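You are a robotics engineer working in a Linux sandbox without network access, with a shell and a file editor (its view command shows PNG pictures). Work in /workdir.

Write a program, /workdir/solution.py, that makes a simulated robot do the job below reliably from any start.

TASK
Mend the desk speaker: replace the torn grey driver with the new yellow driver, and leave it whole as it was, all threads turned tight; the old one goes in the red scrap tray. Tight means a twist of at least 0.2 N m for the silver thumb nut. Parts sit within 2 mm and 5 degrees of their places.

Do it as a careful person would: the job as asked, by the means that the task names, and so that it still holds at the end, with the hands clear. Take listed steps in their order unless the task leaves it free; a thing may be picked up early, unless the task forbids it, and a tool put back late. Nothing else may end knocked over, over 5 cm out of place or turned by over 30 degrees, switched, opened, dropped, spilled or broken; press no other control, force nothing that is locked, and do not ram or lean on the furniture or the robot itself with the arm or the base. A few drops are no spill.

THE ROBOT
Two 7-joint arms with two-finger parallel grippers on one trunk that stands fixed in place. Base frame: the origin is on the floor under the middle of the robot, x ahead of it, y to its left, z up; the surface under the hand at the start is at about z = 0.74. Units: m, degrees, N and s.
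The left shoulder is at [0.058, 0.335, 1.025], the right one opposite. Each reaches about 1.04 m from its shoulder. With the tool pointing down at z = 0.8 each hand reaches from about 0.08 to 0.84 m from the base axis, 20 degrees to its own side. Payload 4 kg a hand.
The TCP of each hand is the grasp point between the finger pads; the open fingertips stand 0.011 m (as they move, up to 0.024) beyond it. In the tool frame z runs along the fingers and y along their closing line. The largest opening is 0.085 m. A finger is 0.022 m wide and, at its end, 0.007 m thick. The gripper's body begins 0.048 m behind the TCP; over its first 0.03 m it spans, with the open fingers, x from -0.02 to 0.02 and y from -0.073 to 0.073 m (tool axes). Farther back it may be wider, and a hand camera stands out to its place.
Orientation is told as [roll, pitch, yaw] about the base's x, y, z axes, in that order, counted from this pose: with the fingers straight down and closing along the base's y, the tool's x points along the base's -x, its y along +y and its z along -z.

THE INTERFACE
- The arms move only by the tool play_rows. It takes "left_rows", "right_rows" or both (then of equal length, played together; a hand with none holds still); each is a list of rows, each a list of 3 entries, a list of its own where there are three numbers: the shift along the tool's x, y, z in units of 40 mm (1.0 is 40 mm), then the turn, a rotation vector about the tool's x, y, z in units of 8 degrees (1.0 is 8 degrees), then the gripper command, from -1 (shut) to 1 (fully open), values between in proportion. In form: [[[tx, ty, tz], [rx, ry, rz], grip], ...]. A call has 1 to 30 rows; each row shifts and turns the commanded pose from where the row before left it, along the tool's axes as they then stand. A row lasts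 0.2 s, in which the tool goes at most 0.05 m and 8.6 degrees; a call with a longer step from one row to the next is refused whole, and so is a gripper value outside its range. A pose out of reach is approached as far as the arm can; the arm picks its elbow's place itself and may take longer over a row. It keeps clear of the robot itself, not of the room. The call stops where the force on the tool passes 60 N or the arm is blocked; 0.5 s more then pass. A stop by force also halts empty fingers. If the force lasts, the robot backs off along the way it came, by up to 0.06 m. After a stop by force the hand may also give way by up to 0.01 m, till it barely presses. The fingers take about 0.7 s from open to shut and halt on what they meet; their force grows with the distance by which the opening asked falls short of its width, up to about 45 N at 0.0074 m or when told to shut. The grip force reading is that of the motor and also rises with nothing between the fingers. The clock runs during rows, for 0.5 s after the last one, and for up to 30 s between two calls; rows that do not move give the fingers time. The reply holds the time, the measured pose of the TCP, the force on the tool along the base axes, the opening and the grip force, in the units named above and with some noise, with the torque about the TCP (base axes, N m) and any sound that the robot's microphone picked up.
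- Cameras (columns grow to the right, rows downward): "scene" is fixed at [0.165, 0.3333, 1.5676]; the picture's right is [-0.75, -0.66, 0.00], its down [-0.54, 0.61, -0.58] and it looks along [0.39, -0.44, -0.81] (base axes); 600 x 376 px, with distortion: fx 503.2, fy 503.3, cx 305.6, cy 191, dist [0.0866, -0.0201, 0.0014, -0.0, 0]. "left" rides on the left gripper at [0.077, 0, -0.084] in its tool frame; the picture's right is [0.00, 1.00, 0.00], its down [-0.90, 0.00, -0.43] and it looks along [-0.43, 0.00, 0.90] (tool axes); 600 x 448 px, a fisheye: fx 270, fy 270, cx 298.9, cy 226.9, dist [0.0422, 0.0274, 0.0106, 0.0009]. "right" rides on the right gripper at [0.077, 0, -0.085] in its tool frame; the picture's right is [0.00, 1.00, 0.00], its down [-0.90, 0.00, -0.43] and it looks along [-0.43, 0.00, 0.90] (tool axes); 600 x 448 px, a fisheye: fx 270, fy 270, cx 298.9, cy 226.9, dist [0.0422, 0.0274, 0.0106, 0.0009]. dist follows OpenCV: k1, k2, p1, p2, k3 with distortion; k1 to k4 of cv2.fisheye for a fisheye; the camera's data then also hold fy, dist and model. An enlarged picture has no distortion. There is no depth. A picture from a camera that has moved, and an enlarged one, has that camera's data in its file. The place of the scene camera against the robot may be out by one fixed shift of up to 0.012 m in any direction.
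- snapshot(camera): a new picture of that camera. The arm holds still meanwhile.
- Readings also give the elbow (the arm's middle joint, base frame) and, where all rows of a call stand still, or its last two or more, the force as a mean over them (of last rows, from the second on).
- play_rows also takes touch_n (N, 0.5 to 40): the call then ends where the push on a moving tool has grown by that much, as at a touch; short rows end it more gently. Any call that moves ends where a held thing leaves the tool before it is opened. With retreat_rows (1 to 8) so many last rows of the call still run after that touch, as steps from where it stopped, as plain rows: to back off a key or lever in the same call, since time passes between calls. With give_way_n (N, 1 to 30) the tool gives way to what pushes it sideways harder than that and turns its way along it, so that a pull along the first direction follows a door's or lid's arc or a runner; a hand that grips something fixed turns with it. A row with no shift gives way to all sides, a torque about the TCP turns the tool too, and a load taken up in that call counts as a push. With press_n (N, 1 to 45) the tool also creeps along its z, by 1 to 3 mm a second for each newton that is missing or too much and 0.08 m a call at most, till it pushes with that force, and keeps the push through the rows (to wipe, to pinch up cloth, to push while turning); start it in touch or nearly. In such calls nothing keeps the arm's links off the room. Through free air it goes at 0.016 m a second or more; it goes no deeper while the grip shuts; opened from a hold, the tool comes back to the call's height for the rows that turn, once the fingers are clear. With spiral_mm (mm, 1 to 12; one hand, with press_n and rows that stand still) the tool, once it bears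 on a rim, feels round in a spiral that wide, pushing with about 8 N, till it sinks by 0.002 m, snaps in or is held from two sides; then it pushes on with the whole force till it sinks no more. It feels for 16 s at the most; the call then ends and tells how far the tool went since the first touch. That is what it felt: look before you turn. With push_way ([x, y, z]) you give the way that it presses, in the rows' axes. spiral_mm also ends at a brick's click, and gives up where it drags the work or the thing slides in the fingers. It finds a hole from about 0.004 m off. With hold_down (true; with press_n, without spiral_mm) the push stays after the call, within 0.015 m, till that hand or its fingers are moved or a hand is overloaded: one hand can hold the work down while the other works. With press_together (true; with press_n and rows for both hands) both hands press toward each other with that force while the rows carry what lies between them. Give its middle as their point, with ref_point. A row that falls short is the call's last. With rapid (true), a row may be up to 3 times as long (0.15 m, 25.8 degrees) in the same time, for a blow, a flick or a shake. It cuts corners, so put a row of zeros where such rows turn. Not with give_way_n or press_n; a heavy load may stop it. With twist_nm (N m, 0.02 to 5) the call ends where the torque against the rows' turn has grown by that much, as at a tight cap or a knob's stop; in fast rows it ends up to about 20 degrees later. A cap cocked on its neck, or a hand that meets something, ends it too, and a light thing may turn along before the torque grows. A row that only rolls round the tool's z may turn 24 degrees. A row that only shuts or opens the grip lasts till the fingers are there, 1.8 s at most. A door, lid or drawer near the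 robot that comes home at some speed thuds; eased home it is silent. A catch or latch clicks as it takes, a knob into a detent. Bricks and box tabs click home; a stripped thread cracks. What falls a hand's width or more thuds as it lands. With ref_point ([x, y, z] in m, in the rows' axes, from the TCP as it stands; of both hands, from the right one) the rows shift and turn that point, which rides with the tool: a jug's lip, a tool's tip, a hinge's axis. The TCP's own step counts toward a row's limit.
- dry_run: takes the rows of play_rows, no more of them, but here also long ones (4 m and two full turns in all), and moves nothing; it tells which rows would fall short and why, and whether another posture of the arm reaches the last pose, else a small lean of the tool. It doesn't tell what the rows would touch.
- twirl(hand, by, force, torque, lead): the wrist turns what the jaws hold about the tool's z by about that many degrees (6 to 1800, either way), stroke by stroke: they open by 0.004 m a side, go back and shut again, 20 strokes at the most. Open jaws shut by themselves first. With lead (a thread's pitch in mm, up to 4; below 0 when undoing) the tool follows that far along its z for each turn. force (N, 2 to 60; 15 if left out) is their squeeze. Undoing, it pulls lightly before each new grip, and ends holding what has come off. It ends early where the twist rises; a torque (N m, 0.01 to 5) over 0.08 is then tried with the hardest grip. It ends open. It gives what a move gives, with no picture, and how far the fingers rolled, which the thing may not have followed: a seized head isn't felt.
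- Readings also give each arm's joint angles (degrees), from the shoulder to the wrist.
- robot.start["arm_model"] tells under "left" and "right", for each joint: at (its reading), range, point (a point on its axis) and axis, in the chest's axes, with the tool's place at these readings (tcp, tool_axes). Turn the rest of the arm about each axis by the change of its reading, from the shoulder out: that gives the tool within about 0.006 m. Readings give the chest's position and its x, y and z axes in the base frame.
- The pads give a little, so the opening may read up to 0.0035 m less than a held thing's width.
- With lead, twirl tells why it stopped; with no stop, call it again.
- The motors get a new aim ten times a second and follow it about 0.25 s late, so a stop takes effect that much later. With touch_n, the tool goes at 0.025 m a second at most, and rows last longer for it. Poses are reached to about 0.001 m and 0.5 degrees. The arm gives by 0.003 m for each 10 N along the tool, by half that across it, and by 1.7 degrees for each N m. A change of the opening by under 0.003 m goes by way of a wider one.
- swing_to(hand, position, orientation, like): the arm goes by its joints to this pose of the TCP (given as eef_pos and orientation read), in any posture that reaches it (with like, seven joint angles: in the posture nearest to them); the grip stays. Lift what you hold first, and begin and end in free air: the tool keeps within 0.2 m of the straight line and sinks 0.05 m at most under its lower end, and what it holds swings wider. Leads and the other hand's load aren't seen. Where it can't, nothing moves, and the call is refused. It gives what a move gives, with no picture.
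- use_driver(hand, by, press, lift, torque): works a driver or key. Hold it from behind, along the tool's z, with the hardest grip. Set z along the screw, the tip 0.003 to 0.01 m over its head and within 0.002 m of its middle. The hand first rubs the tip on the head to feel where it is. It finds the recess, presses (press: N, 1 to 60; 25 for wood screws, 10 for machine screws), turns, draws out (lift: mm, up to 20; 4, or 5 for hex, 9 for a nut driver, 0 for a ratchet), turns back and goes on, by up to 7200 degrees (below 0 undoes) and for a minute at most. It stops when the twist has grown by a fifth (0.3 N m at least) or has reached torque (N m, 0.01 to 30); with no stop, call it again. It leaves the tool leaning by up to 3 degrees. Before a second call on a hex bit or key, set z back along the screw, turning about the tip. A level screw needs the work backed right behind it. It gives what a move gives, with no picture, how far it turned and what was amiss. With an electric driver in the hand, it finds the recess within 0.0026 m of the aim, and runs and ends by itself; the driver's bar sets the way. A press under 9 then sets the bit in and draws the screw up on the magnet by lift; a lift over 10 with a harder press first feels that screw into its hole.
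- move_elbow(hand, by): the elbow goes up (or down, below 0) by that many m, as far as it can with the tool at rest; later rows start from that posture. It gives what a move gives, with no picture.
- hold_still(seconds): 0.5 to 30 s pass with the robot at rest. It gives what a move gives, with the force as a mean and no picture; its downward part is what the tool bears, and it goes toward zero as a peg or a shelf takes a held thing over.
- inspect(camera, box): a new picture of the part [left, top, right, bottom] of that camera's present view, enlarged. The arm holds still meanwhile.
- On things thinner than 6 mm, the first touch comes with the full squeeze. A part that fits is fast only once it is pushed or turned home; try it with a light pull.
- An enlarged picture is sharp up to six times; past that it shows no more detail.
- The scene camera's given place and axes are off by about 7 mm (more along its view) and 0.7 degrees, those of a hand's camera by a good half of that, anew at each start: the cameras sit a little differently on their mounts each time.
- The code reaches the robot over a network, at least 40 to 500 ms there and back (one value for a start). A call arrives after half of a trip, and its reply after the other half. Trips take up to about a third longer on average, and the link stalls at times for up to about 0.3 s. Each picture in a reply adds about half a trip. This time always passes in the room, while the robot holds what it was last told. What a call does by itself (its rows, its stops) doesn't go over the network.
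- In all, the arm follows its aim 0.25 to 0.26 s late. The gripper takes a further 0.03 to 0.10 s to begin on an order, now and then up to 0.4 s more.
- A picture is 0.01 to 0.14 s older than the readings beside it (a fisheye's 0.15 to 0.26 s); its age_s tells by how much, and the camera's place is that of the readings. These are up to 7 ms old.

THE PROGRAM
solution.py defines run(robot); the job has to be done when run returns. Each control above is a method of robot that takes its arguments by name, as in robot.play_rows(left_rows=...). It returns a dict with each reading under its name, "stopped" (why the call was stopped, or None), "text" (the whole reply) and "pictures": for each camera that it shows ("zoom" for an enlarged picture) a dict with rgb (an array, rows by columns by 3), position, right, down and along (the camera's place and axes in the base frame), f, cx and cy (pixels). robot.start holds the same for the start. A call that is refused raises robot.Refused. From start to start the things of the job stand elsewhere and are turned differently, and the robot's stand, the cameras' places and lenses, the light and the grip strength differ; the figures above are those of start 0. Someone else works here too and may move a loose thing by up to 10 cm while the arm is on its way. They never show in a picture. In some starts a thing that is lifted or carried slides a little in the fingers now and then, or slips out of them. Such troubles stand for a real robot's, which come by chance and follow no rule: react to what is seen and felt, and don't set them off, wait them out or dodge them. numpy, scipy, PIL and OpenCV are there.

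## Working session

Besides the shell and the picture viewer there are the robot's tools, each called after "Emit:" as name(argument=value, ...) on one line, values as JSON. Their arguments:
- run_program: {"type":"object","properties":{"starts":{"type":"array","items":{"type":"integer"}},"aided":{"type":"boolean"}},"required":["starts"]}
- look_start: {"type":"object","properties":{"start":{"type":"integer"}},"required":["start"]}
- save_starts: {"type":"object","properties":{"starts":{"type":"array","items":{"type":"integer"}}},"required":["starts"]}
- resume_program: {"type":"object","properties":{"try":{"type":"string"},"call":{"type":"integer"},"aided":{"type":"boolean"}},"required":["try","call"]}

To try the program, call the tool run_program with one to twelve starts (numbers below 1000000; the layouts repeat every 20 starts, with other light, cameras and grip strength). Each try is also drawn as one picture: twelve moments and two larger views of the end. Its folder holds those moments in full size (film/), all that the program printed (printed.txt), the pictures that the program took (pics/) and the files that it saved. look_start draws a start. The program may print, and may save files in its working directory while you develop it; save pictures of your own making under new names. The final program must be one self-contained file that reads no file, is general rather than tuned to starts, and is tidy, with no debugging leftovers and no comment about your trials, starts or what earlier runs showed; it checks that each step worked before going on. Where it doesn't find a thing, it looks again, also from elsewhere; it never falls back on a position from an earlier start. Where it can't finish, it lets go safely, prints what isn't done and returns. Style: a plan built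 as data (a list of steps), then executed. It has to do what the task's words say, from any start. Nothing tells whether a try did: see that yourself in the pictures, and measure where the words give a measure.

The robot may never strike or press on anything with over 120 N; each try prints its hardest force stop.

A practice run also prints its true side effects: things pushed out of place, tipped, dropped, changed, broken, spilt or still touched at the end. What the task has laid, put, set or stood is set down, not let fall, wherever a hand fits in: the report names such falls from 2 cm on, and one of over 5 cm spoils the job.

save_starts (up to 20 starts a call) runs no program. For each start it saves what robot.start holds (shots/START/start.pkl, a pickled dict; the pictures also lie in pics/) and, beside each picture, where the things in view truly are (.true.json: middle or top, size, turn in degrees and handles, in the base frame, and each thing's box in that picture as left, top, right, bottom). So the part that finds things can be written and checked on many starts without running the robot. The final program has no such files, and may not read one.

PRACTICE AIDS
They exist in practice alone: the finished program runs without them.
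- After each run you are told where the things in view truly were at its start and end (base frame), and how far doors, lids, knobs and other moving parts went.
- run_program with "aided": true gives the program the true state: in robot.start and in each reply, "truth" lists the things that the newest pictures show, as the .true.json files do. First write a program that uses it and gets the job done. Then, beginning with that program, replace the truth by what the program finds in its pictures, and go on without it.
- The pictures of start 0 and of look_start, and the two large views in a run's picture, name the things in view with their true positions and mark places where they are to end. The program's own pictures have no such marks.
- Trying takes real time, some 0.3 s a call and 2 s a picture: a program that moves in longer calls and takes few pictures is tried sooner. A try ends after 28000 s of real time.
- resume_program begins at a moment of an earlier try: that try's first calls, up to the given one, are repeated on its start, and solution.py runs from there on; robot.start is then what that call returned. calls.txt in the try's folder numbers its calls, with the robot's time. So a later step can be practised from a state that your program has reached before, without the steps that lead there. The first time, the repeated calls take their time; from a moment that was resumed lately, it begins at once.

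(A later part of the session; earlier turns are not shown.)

```bash
cd /workdir && cat build.sh && wc -l src/*.py && cat src/a_core.py src/b_hand.py
```

```text
#!/bin/sh
# usage: build.sh [extra files]; with no files the plain program is built
cd /workdir && cat src/[a-e]_*.py "$@" > solution.py && python3 -m py_compile solution.py && wc -l solution.py
  192 src/a_core.py
  108 src/b_hand.py
   93 src/c_find.py
   94 src/d_bench.py
  578 src/e_job.py
 1065 total
"""Mend the desk speaker: take it apart, swap the driver and screw it together again."""
from copy import copy
from dataclasses import dataclass

import cv2
import numpy as np
from scipy.ndimage import binary_closing, binary_opening, distance_transform_edt, grey_opening
from scipy.spatial.transform import Rotation

TABLE = 0.74
SHOULDER = np.array([0.058, -0.335])
TOOL_DOWN = np.diag([-1.0, 1.0, -1.0])
LENS = np.array([0.077, 0.0, -0.0855])  # the hand camera's place in the tool's axes


class Trouble(Exception):
    """A step hasn't worked out."""


# ---------------------------------------------------------------- geometry
# A pose is x, y, z of the middle of a thing's underside, then its roll, pitch and yaw.

def turned(yaw, pitch=0.0, roll=0.0):
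    return Rotation.from_euler("xyz", [roll, pitch, yaw], degrees=True).as_matrix()


def heading(degrees):
    return np.array([np.cos(np.radians(degrees)), np.sin(np.radians(degrees))])


def nearest(angle, to, period=360.0):
    """The angle, shifted by whole periods to lie closest to another."""
    return to + (angle - to + period / 2) % period - period / 2


def bearing(xy):
    """Direction of a place as seen from the right shoulder."""
    return np.degrees(np.arctan2(xy[1] - SHOULDER[1], xy[0] - SHOULDER[0]))


def apart(a, b):
    return np.hypot(a[0] - b[0], a[1] - b[1])


def placed(points, pose):
    """Points of a thing in the base frame."""
    return points @ turned(pose[5], pose[4], pose[3]).T + pose[:3]


def fingertip(gap):
    """How far the fingertips stand beyond the TCP at an opening."""
    return np.interp(gap, [0, 0.024, 0.04, 0.058, 0.07, 0.085], [0.024, 0.0238, 0.0224, 0.0194, 0.0162, 0.0109])


# ---------------------------------------------------------------- outlines

def circle(radius, top, bottom=None, centre=(0, 0), hole=False, count=48):
    """Outline points as rows of x, y, normal x, normal y, top height, bottom height."""
    normal = heading(np.arange(count) * 360 / count).T
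    heights = np.tile([top, top if bottom is None else bottom], (count, 1))
    return np.hstack([normal * radius + centre, -normal if hole else normal, heights])


def oblong(length, width, corner, top, bottom, count=24):
    rows = []
    for sign in (1, -1):
        for t in np.linspace(-1, 1, count):
            rows.append([sign * length / 2, t * (width / 2 - corner), sign, 0, top, bottom])
            rows.append([t * (length / 2 - corner), sign * width / 2, 0, sign, top, bottom])
    return np.array(rows)


# ---------------------------------------------------------------- pictures

class View:
    """A picture of the hand camera, with the hand as it then stood.

    A mount is how the camera is off its nominal place: a shift and three turns in its own axes.
    """

    def __init__(self, picture, tcp, tool, gap):
        self.data, self.tcp, self.tool, self.gap = picture, tcp, tool, gap
        self.rgb = cv2.GaussianBlur(picture["rgb"].astype(np.float32), (0, 0), 0.8)
        self.hidden = np.zeros(self.rgb.shape[:2], np.uint8)
        self.position = tcp + tool @ LENS
        self.axes = Rotation.from_matrix(np.column_stack([picture[k] for k in ("right", "down", "along")])).as_matrix()

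    def eye(self, mount):
        return self.position + self.axes @ mount[:3]

    def project(self, points, mount):
        d = self.data
        local = (points - self.eye(mount)) @ (self.axes @ turned(mount[5], mount[4], mount[3]))
        if d.get("model") == "fisheye":
            radius = np.maximum(np.hypot(local[..., 0], local[..., 1]), 1e-9)
            angle = np.arctan2(radius, local[..., 2])
            scale = angle * np.polyval([*d["dist"][::-1], 1], angle ** 2) / radius
        else:
            scale = 1 / np.maximum(local[..., 2], 1e-3)
        return local[..., :2] * scale[..., None] * [d["f"], d.get("fy", d["f"])] + [d["cx"], d["cy"]]

    def without(self, boxes, mount):
        """This view, leaving out what lies behind some boxes, each given as a pose and a size."""
        view, steps = copy(self), np.linspace(-0.5, 0.5, 5)
        view.hidden = self.hidden.copy()
        for pose, size in boxes:
            box = np.stack(np.meshgrid(steps, steps, [0, 1]), -1).reshape(-1, 3) * size
            pixels = np.clip(self.project(placed(box, pose), mount), -3000, 3000)
            cv2.fillConvexPoly(view.hidden, cv2.convexHull(pixels.astype(np.int32)), 1)
        return view

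    def shows(self, points, mount):
        """Which points lie in the picture and are neither hidden nor behind the hand."""
        pixels = self.project(points, mount)
        inside = np.clip(pixels, 4, np.array(self.rgb.shape[1::-1]) - 5)
        seen = (inside == pixels).all(-1) & (self.hidden[inside[..., 1].astype(int), inside[..., 0].astype(int)] == 0)
        if self.data.get("model") == "fisheye":
            seen &= np.linalg.norm(pixels - [self.data["cx"], self.data["cy"]], axis=-1) < 0.95 * self.data["f"]
        eye = (self.eye(mount) - self.tcp) @ self.tool
        ray = (points - self.tcp) @ self.tool - eye
        for face in (0.013, 0.0, -0.013):
            share = (face - eye[0]) / np.minimum(ray[..., 0], -1e-9)
            side = abs(eye[1] + share * ray[..., 1]) - self.gap / 2
            back = fingertip(self.gap) - eye[2] - share * ray[..., 2]
            finger = (back > -0.002) & (side > -0.002) & (side < 0.011 + np.maximum(0.25 * back, 1.6 * back - 0.03))
            seen &= ~((share < 1) & (finger | (back > fingertip(self.gap) + 0.042)))
        return seen

    def sample(self, pixels):
        pixels = pixels.astype(np.float32)
        return cv2.remap(self.rgb, pixels[..., 0], pixels[..., 1], cv2.INTER_LINEAR, borderMode=cv2.BORDER_REPLICATE)


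def find_edges(view, outline, pose, mount, reach):
    """For each outline point in view, the strongest colour step across the silhouette within reach."""
    flat = np.zeros(len(outline))
    normal = np.column_stack([outline[:, 2:4], flat])
    points = outline[:, [0, 1, 4]]
    eye = (view.eye(mount) - pose[:3]) @ turned(pose[5], pose[4], pose[3])
    points[:, 2] = np.where(((eye - points) * normal).sum(1) > 0, outline[:, 5], outline[:, 4])
    keep = ~np.isnan(points[:, 2])
    points, normal = points[keep], normal[keep]
    keep = view.shows(placed(points, pose), mount)
    points, normal = points[keep], normal[keep]
    if len(points) < 4:
        return None
    pixels = view.project(placed(points, pose), mount)
    tangent = view.project(placed(points + 1e-4 * np.cross([0, 0, 1], normal), pose), mount) - pixels
    across = tangent[:, ::-1] * [1, -1] / np.linalg.norm(tangent, axis=1, keepdims=True)
    scale = np.median(np.linalg.norm(tangent, axis=1)) / 1e-4
    half = int(np.ceil(2 * reach * scale)) + 3
    steps = np.arange(-half, half + 1) * 0.5
    profile = view.sample(pixels[:, None] + steps[None, :, None] * across[:, None])
    contrast = np.linalg.norm(profile[:, 4:] - profile[:, :-4], axis=2)
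    steps = steps[2:-2]
    best = np.clip((contrast * (1 - 0.3 * (steps / steps[-1]) ** 2)).argmax(1), 1, len(steps) - 2)
    before, peak, after = (contrast[np.arange(len(best)), best + k] for k in (-1, 0, 1))
    shift = steps[best] + 0.25 * np.clip((before - after) / np.minimum(before - 2 * peak + after, -1e-6), -2, 2)
    sharp = (peak > 5) & (peak > 0.98 * np.maximum(before, after))
    return points, pixels + shift[:, None] * across, across, sharp, scale


def fit(views, outline, pose, spread, mount, mount_spread=(0,) * 6, reaches=(0.004, 0.002, 0.001)):
    """Lay an outline on the edges in the views.

    The spreads say how far each number of the pose and of the camera's mount may be off.
    Gives the pose, the mount and the share of the outline that lies on an edge.
    """
    prior = np.array([*pose, *mount], float)
    sigma = np.array([*spread, *mount_spread], float)
    state, free, share = prior.copy(), np.flatnonzero(sigma), 0.0
    for reach in reaches:
        found = [(view, find_edges(view, outline, state[:6], state[6:], reach)) for view in views]
        found = [(view, *edges) for view, edges in found if edges]
        if not found:
            return prior[:6], prior[6:], 0.0

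        def misfit(s):
            return np.concatenate([((view.project(placed(points, s[:6]), s[6:]) - pixels) * across).sum(1)
                                   for view, points, pixels, across, _, _ in found])

        sharp = np.concatenate([edges[4] for edges in found])
        width = max(0.35 * reach * np.mean([edges[5] for edges in found]), 0.6)
        miss = misfit(state)
        slope = np.column_stack([(misfit(state + np.eye(12)[k] * sigma[k] * 1e-3) - miss) * 1e3 for k in free])
        offset, step = (state - prior)[free] / sigma[free], np.zeros(len(free))
        for softness in (2, 1.5, 1, 1, 1, 1):
            weight = sharp / (1 + ((miss + slope @ step) / (width * softness)) ** 2) / (2 * width) ** 2
            step = -np.linalg.solve(slope.T * weight @ slope + np.eye(len(free)), slope.T * weight @ miss + offset)
        state[free] += step * sigma[free]
        share = np.mean(sharp & (abs(misfit(state)) < 1.2))
    return state[:6], state[6:], share


# ---------------------------------------------------------------- the hand

def attitude(xy, yaw, lean, tilt):
    """The tool's axes at a yaw, leaning away from the shoulder, and tilted about the fingers' closing line."""
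    return turned(bearing(xy), -lean) @ turned(yaw - bearing(xy), tilt) @ TOOL_DOWN


def lean_for(xy, z):
    """The lean that brings a far place within reach."""
    beyond = apart(xy, SHOULDER) - np.sqrt(0.72 ** 2 - (z - 0.705) ** 2)
    return np.degrees(np.arcsin(np.clip(beyond / 0.32, 0, 0.6)))


class Hand:
    """Turns poses into rows, and keeps track of where the arm was last told to be."""

    def __init__(self, robot, side, reply):
        self.robot, self.side, self.reply = robot, side, reply
        self.aim, self.axes, self.opening = self.position, self.tool, self.gap
        self.yaw, self.lean, self.tilt = self.measured_yaw(), 0.0, 0.0

    def read(self, name):
        return self.reply[f"{self.side}_{name}"]

    @property
    def position(self):
        return np.array(self.read("eef_pos"))

    @property
    def tool(self):
        return turned(*self.read("orientation")[::-1]) @ TOOL_DOWN

    @property
    def gap(self):
        return self.read("finger_gap")

    def measured_yaw(self):
        """The yaw with its whole turns, which the last wrist joint tells."""
        expected = bearing(self.position) - 170 + 1.15 * self.read("joint angles")[6]
        return nearest(self.read("orientation")[2], expected)

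    def row(self, aim, axes):
        shift = self.axes.T @ (aim - self.aim) / 0.04
        turn = Rotation.from_matrix(self.axes.T @ axes).as_rotvec(degrees=True) / 8
        self.aim, self.axes = aim, axes
        return [shift.tolist(), turn.tolist(), float(np.clip(self.opening / 0.0425 - 1, -1, 1))]

    def wait(self, count=1, opening=None):
        """Rows that stand still; the first one may work the fingers."""
        if opening is not None:
            self.opening = opening
        return [[[0, 0, 0], [0, 0, 0], self.row(self.aim, self.axes)[2]]] * count

    def line(self, xy=None, z=None, yaw=None, lean=None, tilt=None, step=0.045):
        """Rows along a straight line; what is left out stays as it is."""
        start = np.array([*self.aim, self.yaw, self.lean, self.tilt])
        wanted = [*(self.aim[:2] if xy is None else xy[:2]), z, yaw, lean, tilt]
        end = np.array([old if new is None else new for old, new in zip(start, wanted)])
        askew = Rotation.from_matrix(self.axes @ attitude(start, *start[3:]).T).as_rotvec()
        turn = np.linalg.norm((end - start)[3:]) + np.degrees(np.linalg.norm(askew)) + max(start[4], end[4]) / 2
        count = int(np.ceil(max(np.linalg.norm(end[:3] - start[:3]) / step, turn / 8, 1)))
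        self.yaw, self.lean, self.tilt = end[3:]
        return [self.row(point[:3], Rotation.from_rotvec(askew * left).as_matrix() @ attitude(point, *point[3:]))
                for point, left in zip(np.linspace(start, end, count + 1)[1:], np.linspace(1, 0, count + 1)[1:])]

    def roll(self, yaw, rise=0.0, step=23.5):
        """Rows that only turn the tool about its own axis and follow a thread along it."""
        count = int(np.ceil(max(abs(yaw - self.yaw) / step, 1)))
        spin = Rotation.from_euler("z", (self.yaw - yaw) / count, degrees=True).as_matrix()
        self.yaw = yaw
        return [self.row(self.aim - self.axes[:, 2] * rise / count, self.axes @ spin) for _ in range(count)]

    def play(self, rows, trust=0.3, **options):
        """Play the rows. Gives the reason why they didn't run to their end, or None."""
        for first in range(0, len(rows), 30):
            self.reply = self.robot.play_rows(**{f"{self.side}_rows": rows[first:first + 30]}, **options)
            if self.reply["stopped"]:
                break
        stop = self.reply["stopped"]
        askew = Rotation.from_matrix(self.tool @ self.axes.T).magnitude() > np.radians(5)
        if not stop and (askew or np.linalg.norm(self.position - self.aim) > 0.012):
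            stop = "the arm fell short"
        self.follow(1.0 if stop else trust)
        return stop

    def move(self, rows, **options):
        """Play rows that have to run to their end."""
        stop = self.play(rows, **options)
        if stop:
            raise Trouble(stop)

    def follow(self, trust):
        """Draw the tracked aim toward the measured pose."""
        error = Rotation.from_matrix(self.tool @ self.axes.T).as_rotvec()
        self.aim = self.aim + trust * (self.position - self.aim)
        self.axes = Rotation.from_rotvec(trust * error).as_matrix() @ self.axes
        if trust == 1.0:
            self.yaw = self.measured_yaw()

    def view(self, box=None):
        """A picture from the hand: the whole fisheye, or an enlarged part of it."""
        if box is None:
            picture = self.robot.snapshot(camera=self.side)["pictures"][self.side]
        else:
            picture = self.robot.inspect(camera=self.side, box=list(box))["pictures"]["zoom"]
        return View(picture, self.position, self.tool, self.gap)
```

```bash
cd /workdir && cat src/c_find.py src/d_bench.py
```

```text
# ---------------------------------------------------------------- finding things

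@dataclass(frozen=True, eq=False)
class Kind:
    """What a thing looks like from above, and how the fingers take it."""
    name: str
    size: tuple          # length, width, height
    symmetry: int        # degrees after which it looks the same; 0 if it is round
    outline: np.ndarray  # its edges
    marks: tuple         # colours, each with the points where it shows
    grip: float = 0.0    # height of the fingertips over its underside


def ring(radius, centre=(0, 0)):
    return circle(radius, 0, centre=centre, count=12)[:, :2]


def frame(length, width):
    return oblong(length, width, 0.012, 0, 0, count=6)[:, :2]


def stud_holes(radius, top, bottom):
    return np.vstack([circle(radius, top, bottom, (x, 0), True, 16) for x in (-0.047, 0.047)])


TWEETER = (0.071, 0.012)
CABINET = Kind("cabinet", (0.2, 0.11, 0.07), 360,
               np.vstack([oblong(0.2004, 0.1104, 0.01, 0.0695, 0.061), circle(0.017, 0.07, centre=TWEETER)]),
               (("pale", frame(0.186, 0.096)), ("not pale", frame(0.214, 0.124)),
                ("dark", ring(0.01, TWEETER)), ("pale", ring(0.024, TWEETER))))
TRAY = Kind("scrap tray", (0.12, 0.12, 0.03), 90, oblong(0.12, 0.12, 0.015, 0.03, 0),
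            (("red", frame(0.104, 0.104)), ("not red", frame(0.14, 0.14))))
NEW_DRIVER = Kind("new driver", (0.056, 0.056, 0.036), 0, circle(0.0192, 0.033),
                  (("yellow", ring(0.015)), ("not yellow", ring(0.023)), ("dark", ring(0.025)), ("some mat", ring(0.055))),
                  0.0308)
OLD_DRIVER = Kind("old driver", (0.056, 0.056, 0.036), 0, np.vstack([circle(0.0195, 0.033), circle(0.028, 0.036, np.nan)]),
                  (("grey", ring(0.015)), ("dark", ring(0.025)), ("not dark", ring(0.04))), 0.0308)
PLATE = Kind("clamp plate", (0.122, 0.06, 0.004), 180,
             np.vstack([oblong(0.1224, 0.0604, 0.015, 0.004, 0, 12), circle(0.024, 0.004, 0, hole=True),
                        stud_holes(0.0036, 0.004, 0)]),
             (("dark", frame(0.112, 0.052)), ("not dark", frame(0.135, 0.073)), ("not dark", ring(0.017))), -0.0003)
GRILLE = Kind("grille", (0.122, 0.057, 0.009), 180,
              np.vstack([oblong(0.1224, 0.0573, 0.015, 0.009, 0.009, 12), circle(0.0243, 0.009, count=24),
                         stud_holes(0.0035, 0.009, 0.009)]),
              (("grey", frame(0.112, 0.05)), ("not grey", frame(0.136, 0.072)), ("some pale", frame(0.1, 0.05))), 0.002)
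WASHER = Kind("washer", (0.02, 0.02, 0.009), 0, circle(0.01, 0.009),
              (("red", ring(0.007)), ("not red", ring(0.014)), ("not red", ring(0.02))), 0.0015)
NUT = Kind("thumb nut", (0.026, 0.026, 0.014), 0, np.vstack([circle(0.013, 0.014), circle(0.0033, 0.014, count=16)]),
           (("grey", ring(0.006)), ("grey", ring(0.0105)), ("not grey", ring(0.017)), ("mat", ring(0.03))), 0.002)


def chart(view, mount, points):
    """The colours that a view shows at these points, and which of them it shows at all."""
    def tints(rgb):
        log = np.log(rgb + 3)
        return log[..., 0] - log[..., 1], log[..., 2] - log[..., 1], rgb[..., 0]

    red, blue, light = tints(view.rgb[::4, ::4])
    blueish = (blue - red > 0.3) & (blue > 0.1)
    mat_blue, mat_light = (np.median((blue - red)[blueish]), np.median(light[blueish])) if blueish.any() else (0.55, 65)
    red, blue, light = tints(view.sample(view.project(points, mount)))
    mat = blue - red > 0.45 * mat_blue
    grey = ~mat & (abs(red) < 0.3) & (blue > -0.4)
    pale = grey & (light > min(1.7 * mat_light, 170))
    return {"seen": view.shows(points, mount), "mat": mat, "bare": blue - red > 0.62 * mat_blue,
            "wood": abs(red - blue + mat_blue - 1.12) < 0.22, "grey": grey, "pale": pale, "dark": grey & ~pale,
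            "red": red > 0.65, "yellow": (blue < -0.75) & (red < 0.65)}


def search(view, mount, kind, around, reach, floor=TABLE):
    """Poses near a place at which a view shows the marks of a kind of thing, the best first, with their scores."""
    cell = np.clip(kind.size[0] / 40, 0.001, 0.003)
    margin = int(max(np.linalg.norm(points, axis=1).max() for _, points in kind.marks) / cell) + 1
    half = int(reach / cell)
    steps = np.arange(-half - margin, half + margin + 1) * cell
    grid = np.dstack(np.broadcast_arrays(around[0] + steps[:, None], around[1] + steps, floor + kind.size[2]))
    colours = chart(view, mount, grid)
    layers = [np.where(colours["seen"], 2 * (colours[name.split()[-1]] ^ name.startswith("not")), 1).astype(np.uint8)
              for name, _ in kind.marks]
    yaws, side = np.arange(0, kind.symmetry or 1, 5), 2 * half + 1
    scores = np.ones((len(yaws), side, side), np.float32)
    for score, yaw in zip(scores, yaws):
        for layer, (name, points) in zip(layers, kind.marks):
            corners = np.round(points @ turned(yaw)[:2, :2].T / cell).astype(int) + margin
            hits = sum(layer[i:i + side, j:j + side] for i, j in corners) * np.float32(0.5 / len(points))
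            score *= np.minimum(3 * hits, 1) if name.startswith("some") else hits
    best, found = cv2.GaussianBlur(scores.max(0), (0, 0), 1), []
    while best.max() > 0.3 and len(found) < 4:
        i, j = np.unravel_index(best.argmax(), best.shape)
        pose = [*grid[i + margin, j + margin, :2], floor, 0, 0, yaws[scores[:, i, j].argmax()]]
        found.append((np.array(pose, float), scores[:, i, j].max()))
        cv2.circle(best, (int(j), int(i)), int(0.8 * kind.size[1] / cell), 0, -1)
    return found


# ---------------------------------------------------------------- room on the bench

FREE_YAWS = (-335, -190)  # counted from the bearing; they keep the wrist off its stops and the elbow inboard
SLACK = 0.013             # the open fingers stand this much wider than the thing they take


def hand_discs(width):
    """Discs that bound the open hand and its line of sight: height over the fingertips, x and y in the tool's axes, radius."""
    half = (width + SLACK) / 2
    side = [(0.002, 0, half, 0.012), (0.03, 0, half + 0.018, 0.016), (0.055, 0, 0.055, 0.022)]
    middle = [(0.03, 0.02, 0, 0.012), (0.06, 0.04, 0, 0.015), (0.085, 0.08, 0, 0.03), (0.085, 0, 0, 0.05), (0.17, 0, 0, 0.075)]
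    return side + [(h, x, -y, r) for h, x, y, r in side] + middle


class Bench:
    """A map of the table top, made from the pictures."""
    CELL = 0.005

    def __init__(self):
        xs, ys = np.arange(0.05, 1.0, self.CELL), np.arange(-0.9, 0.55, self.CELL)
        self.points = np.dstack(np.broadcast_arrays(xs[:, None], ys, TABLE))
        self.mat, self.bare, self.ever_bare = np.zeros((3, len(xs), len(ys)), bool)

    def update(self, view, mount):
        """Note where a view shows the bare mat, or the bare wood beside it."""
        colours = chart(view, mount, self.points)
        seen = colours["seen"] & (np.linalg.norm(self.points - view.position, axis=-1) < 0.62)
        mat = binary_opening(colours["bare"], np.ones((3, 3)))
        self.mat |= mat & seen
        beside = np.cumsum(self.mat.sum(0) > 20) < 4
        bare = binary_closing(mat | (colours["wood"] & beside), np.ones((1, 4)))
        self.bare[seen] = bare[seen]
        self.ever_bare |= bare & seen

    def footprint(self, pose, length, width):
        local = abs((self.points - pose[:3]) @ turned(pose[5]))
        return (local[..., 0] < length / 2) & (local[..., 1] < width / 2)

    def heights(self, boxes):
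        """How tall things stand, given the known ones as poses and sizes.

        What has never shown as bare is taken to be tall, and to lean back as a standing leaflet does.
        """
        known, ground = np.zeros(self.bare.shape), self.ever_bare.copy()
        for pose, (length, width, height) in boxes:
            known = np.maximum(known, height * self.footprint(pose, length, width))
            ground |= self.footprint(pose, length + 0.03, width + 0.03)
        rows = np.arange(len(ground))[:, None]
        last = np.maximum.accumulate(np.where(ground, rows, -1), axis=0)
        slope = np.where(last < 0, 0, np.minimum(2.75 * self.CELL * (rows - last), 0.27))
        return np.maximum(known, grey_opening(slope, (1, 4)))

    def clearance(self, heights, discs, tip, places, yaws):
        """The least distance of the discs from anything as tall as they are, by yaw and place."""
        rooms = {rise: distance_transform_edt(heights <= max(tip + rise, 0)) * self.CELL for rise, *_ in discs}
        least = np.inf
        for rise, x, y, radius in discs:
            centres = places + (y * heading(yaws + 90) - x * heading(yaws)).T[:, None]
            cells = np.round((centres - self.points[0, 0, :2]) / self.CELL).astype(int)
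            cells = np.clip(cells, 0, np.array(heights.shape) - 1)
            least = np.minimum(least, rooms[rise][cells[..., 0], cells[..., 1]] - radius)
        return least

    def best_yaw(self, boxes, kind, pose, yaws, wish):
        """Of these yaws, the one that leaves the hand room at a thing and lies closest to a wish."""
        heights = self.heights([*boxes, (pose, (*kind.size[:2], 0))])
        room = self.clearance(heights, hand_discs(kind.size[1]), pose[2] + kind.grip - TABLE, pose[None, :2], yaws)
        return yaws[np.argmax(np.minimum(room[:, 0], 0.02) - 2e-5 * abs(yaws - wish))]

    def plots(self, boxes, kinds, near, wish):
        """A place of bare mat for each of these kinds of thing, as a pose with the hand's yaw; None if there is none."""
        heights = np.maximum(self.heights(boxes), np.where(self.ever_bare, 0.02, 0.001) * ~self.bare)
        places = self.points[::2, ::2, :2][(self.bare & self.mat)[::2, ::2]]
        reach = np.linalg.norm(places - SHOULDER, axis=1)
        places = places[(reach > 0.28) & (reach < 0.68) & (places[:, 1] < 0.17)]
        yaws = np.arange(-390.0, -120.0, 10)
        relative = yaws[:, None] - bearing(places.T)
        cost = np.linalg.norm(places - near[:2], axis=1) + 3e-4 * abs(yaws - wish)[:, None]
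        cost[(relative < FREE_YAWS[0]) | (relative > FREE_YAWS[1])] = np.inf
        found = []
        for length, width, _ in (kind.size for kind in kinds):
            body = [(0, x * (length - width) / 2, 0, width / 2 + 0.004) for x in (-1, 0, 1)]
            room = self.clearance(heights, hand_discs(width) + body, 0, places, yaws)
            on_mat = self.clearance(1.0 * ~self.mat, body, 0, places, yaws)
            total = np.where(room > 0.003, cost - 12 * np.minimum(room, 0.024) - 5 * np.minimum(on_mat, 0.01), np.inf)
            if not np.isfinite(total).any():
                found.append(None)
                continue
            turn, place = np.unravel_index(total.argmin(), total.shape)
            found.append(np.array([*places[place], TABLE, 0, 0, yaws[turn]]))
            heights = np.maximum(heights, 0.02 * self.footprint(found[-1], length + 0.01, width + 2 * SLACK))
        return found
```

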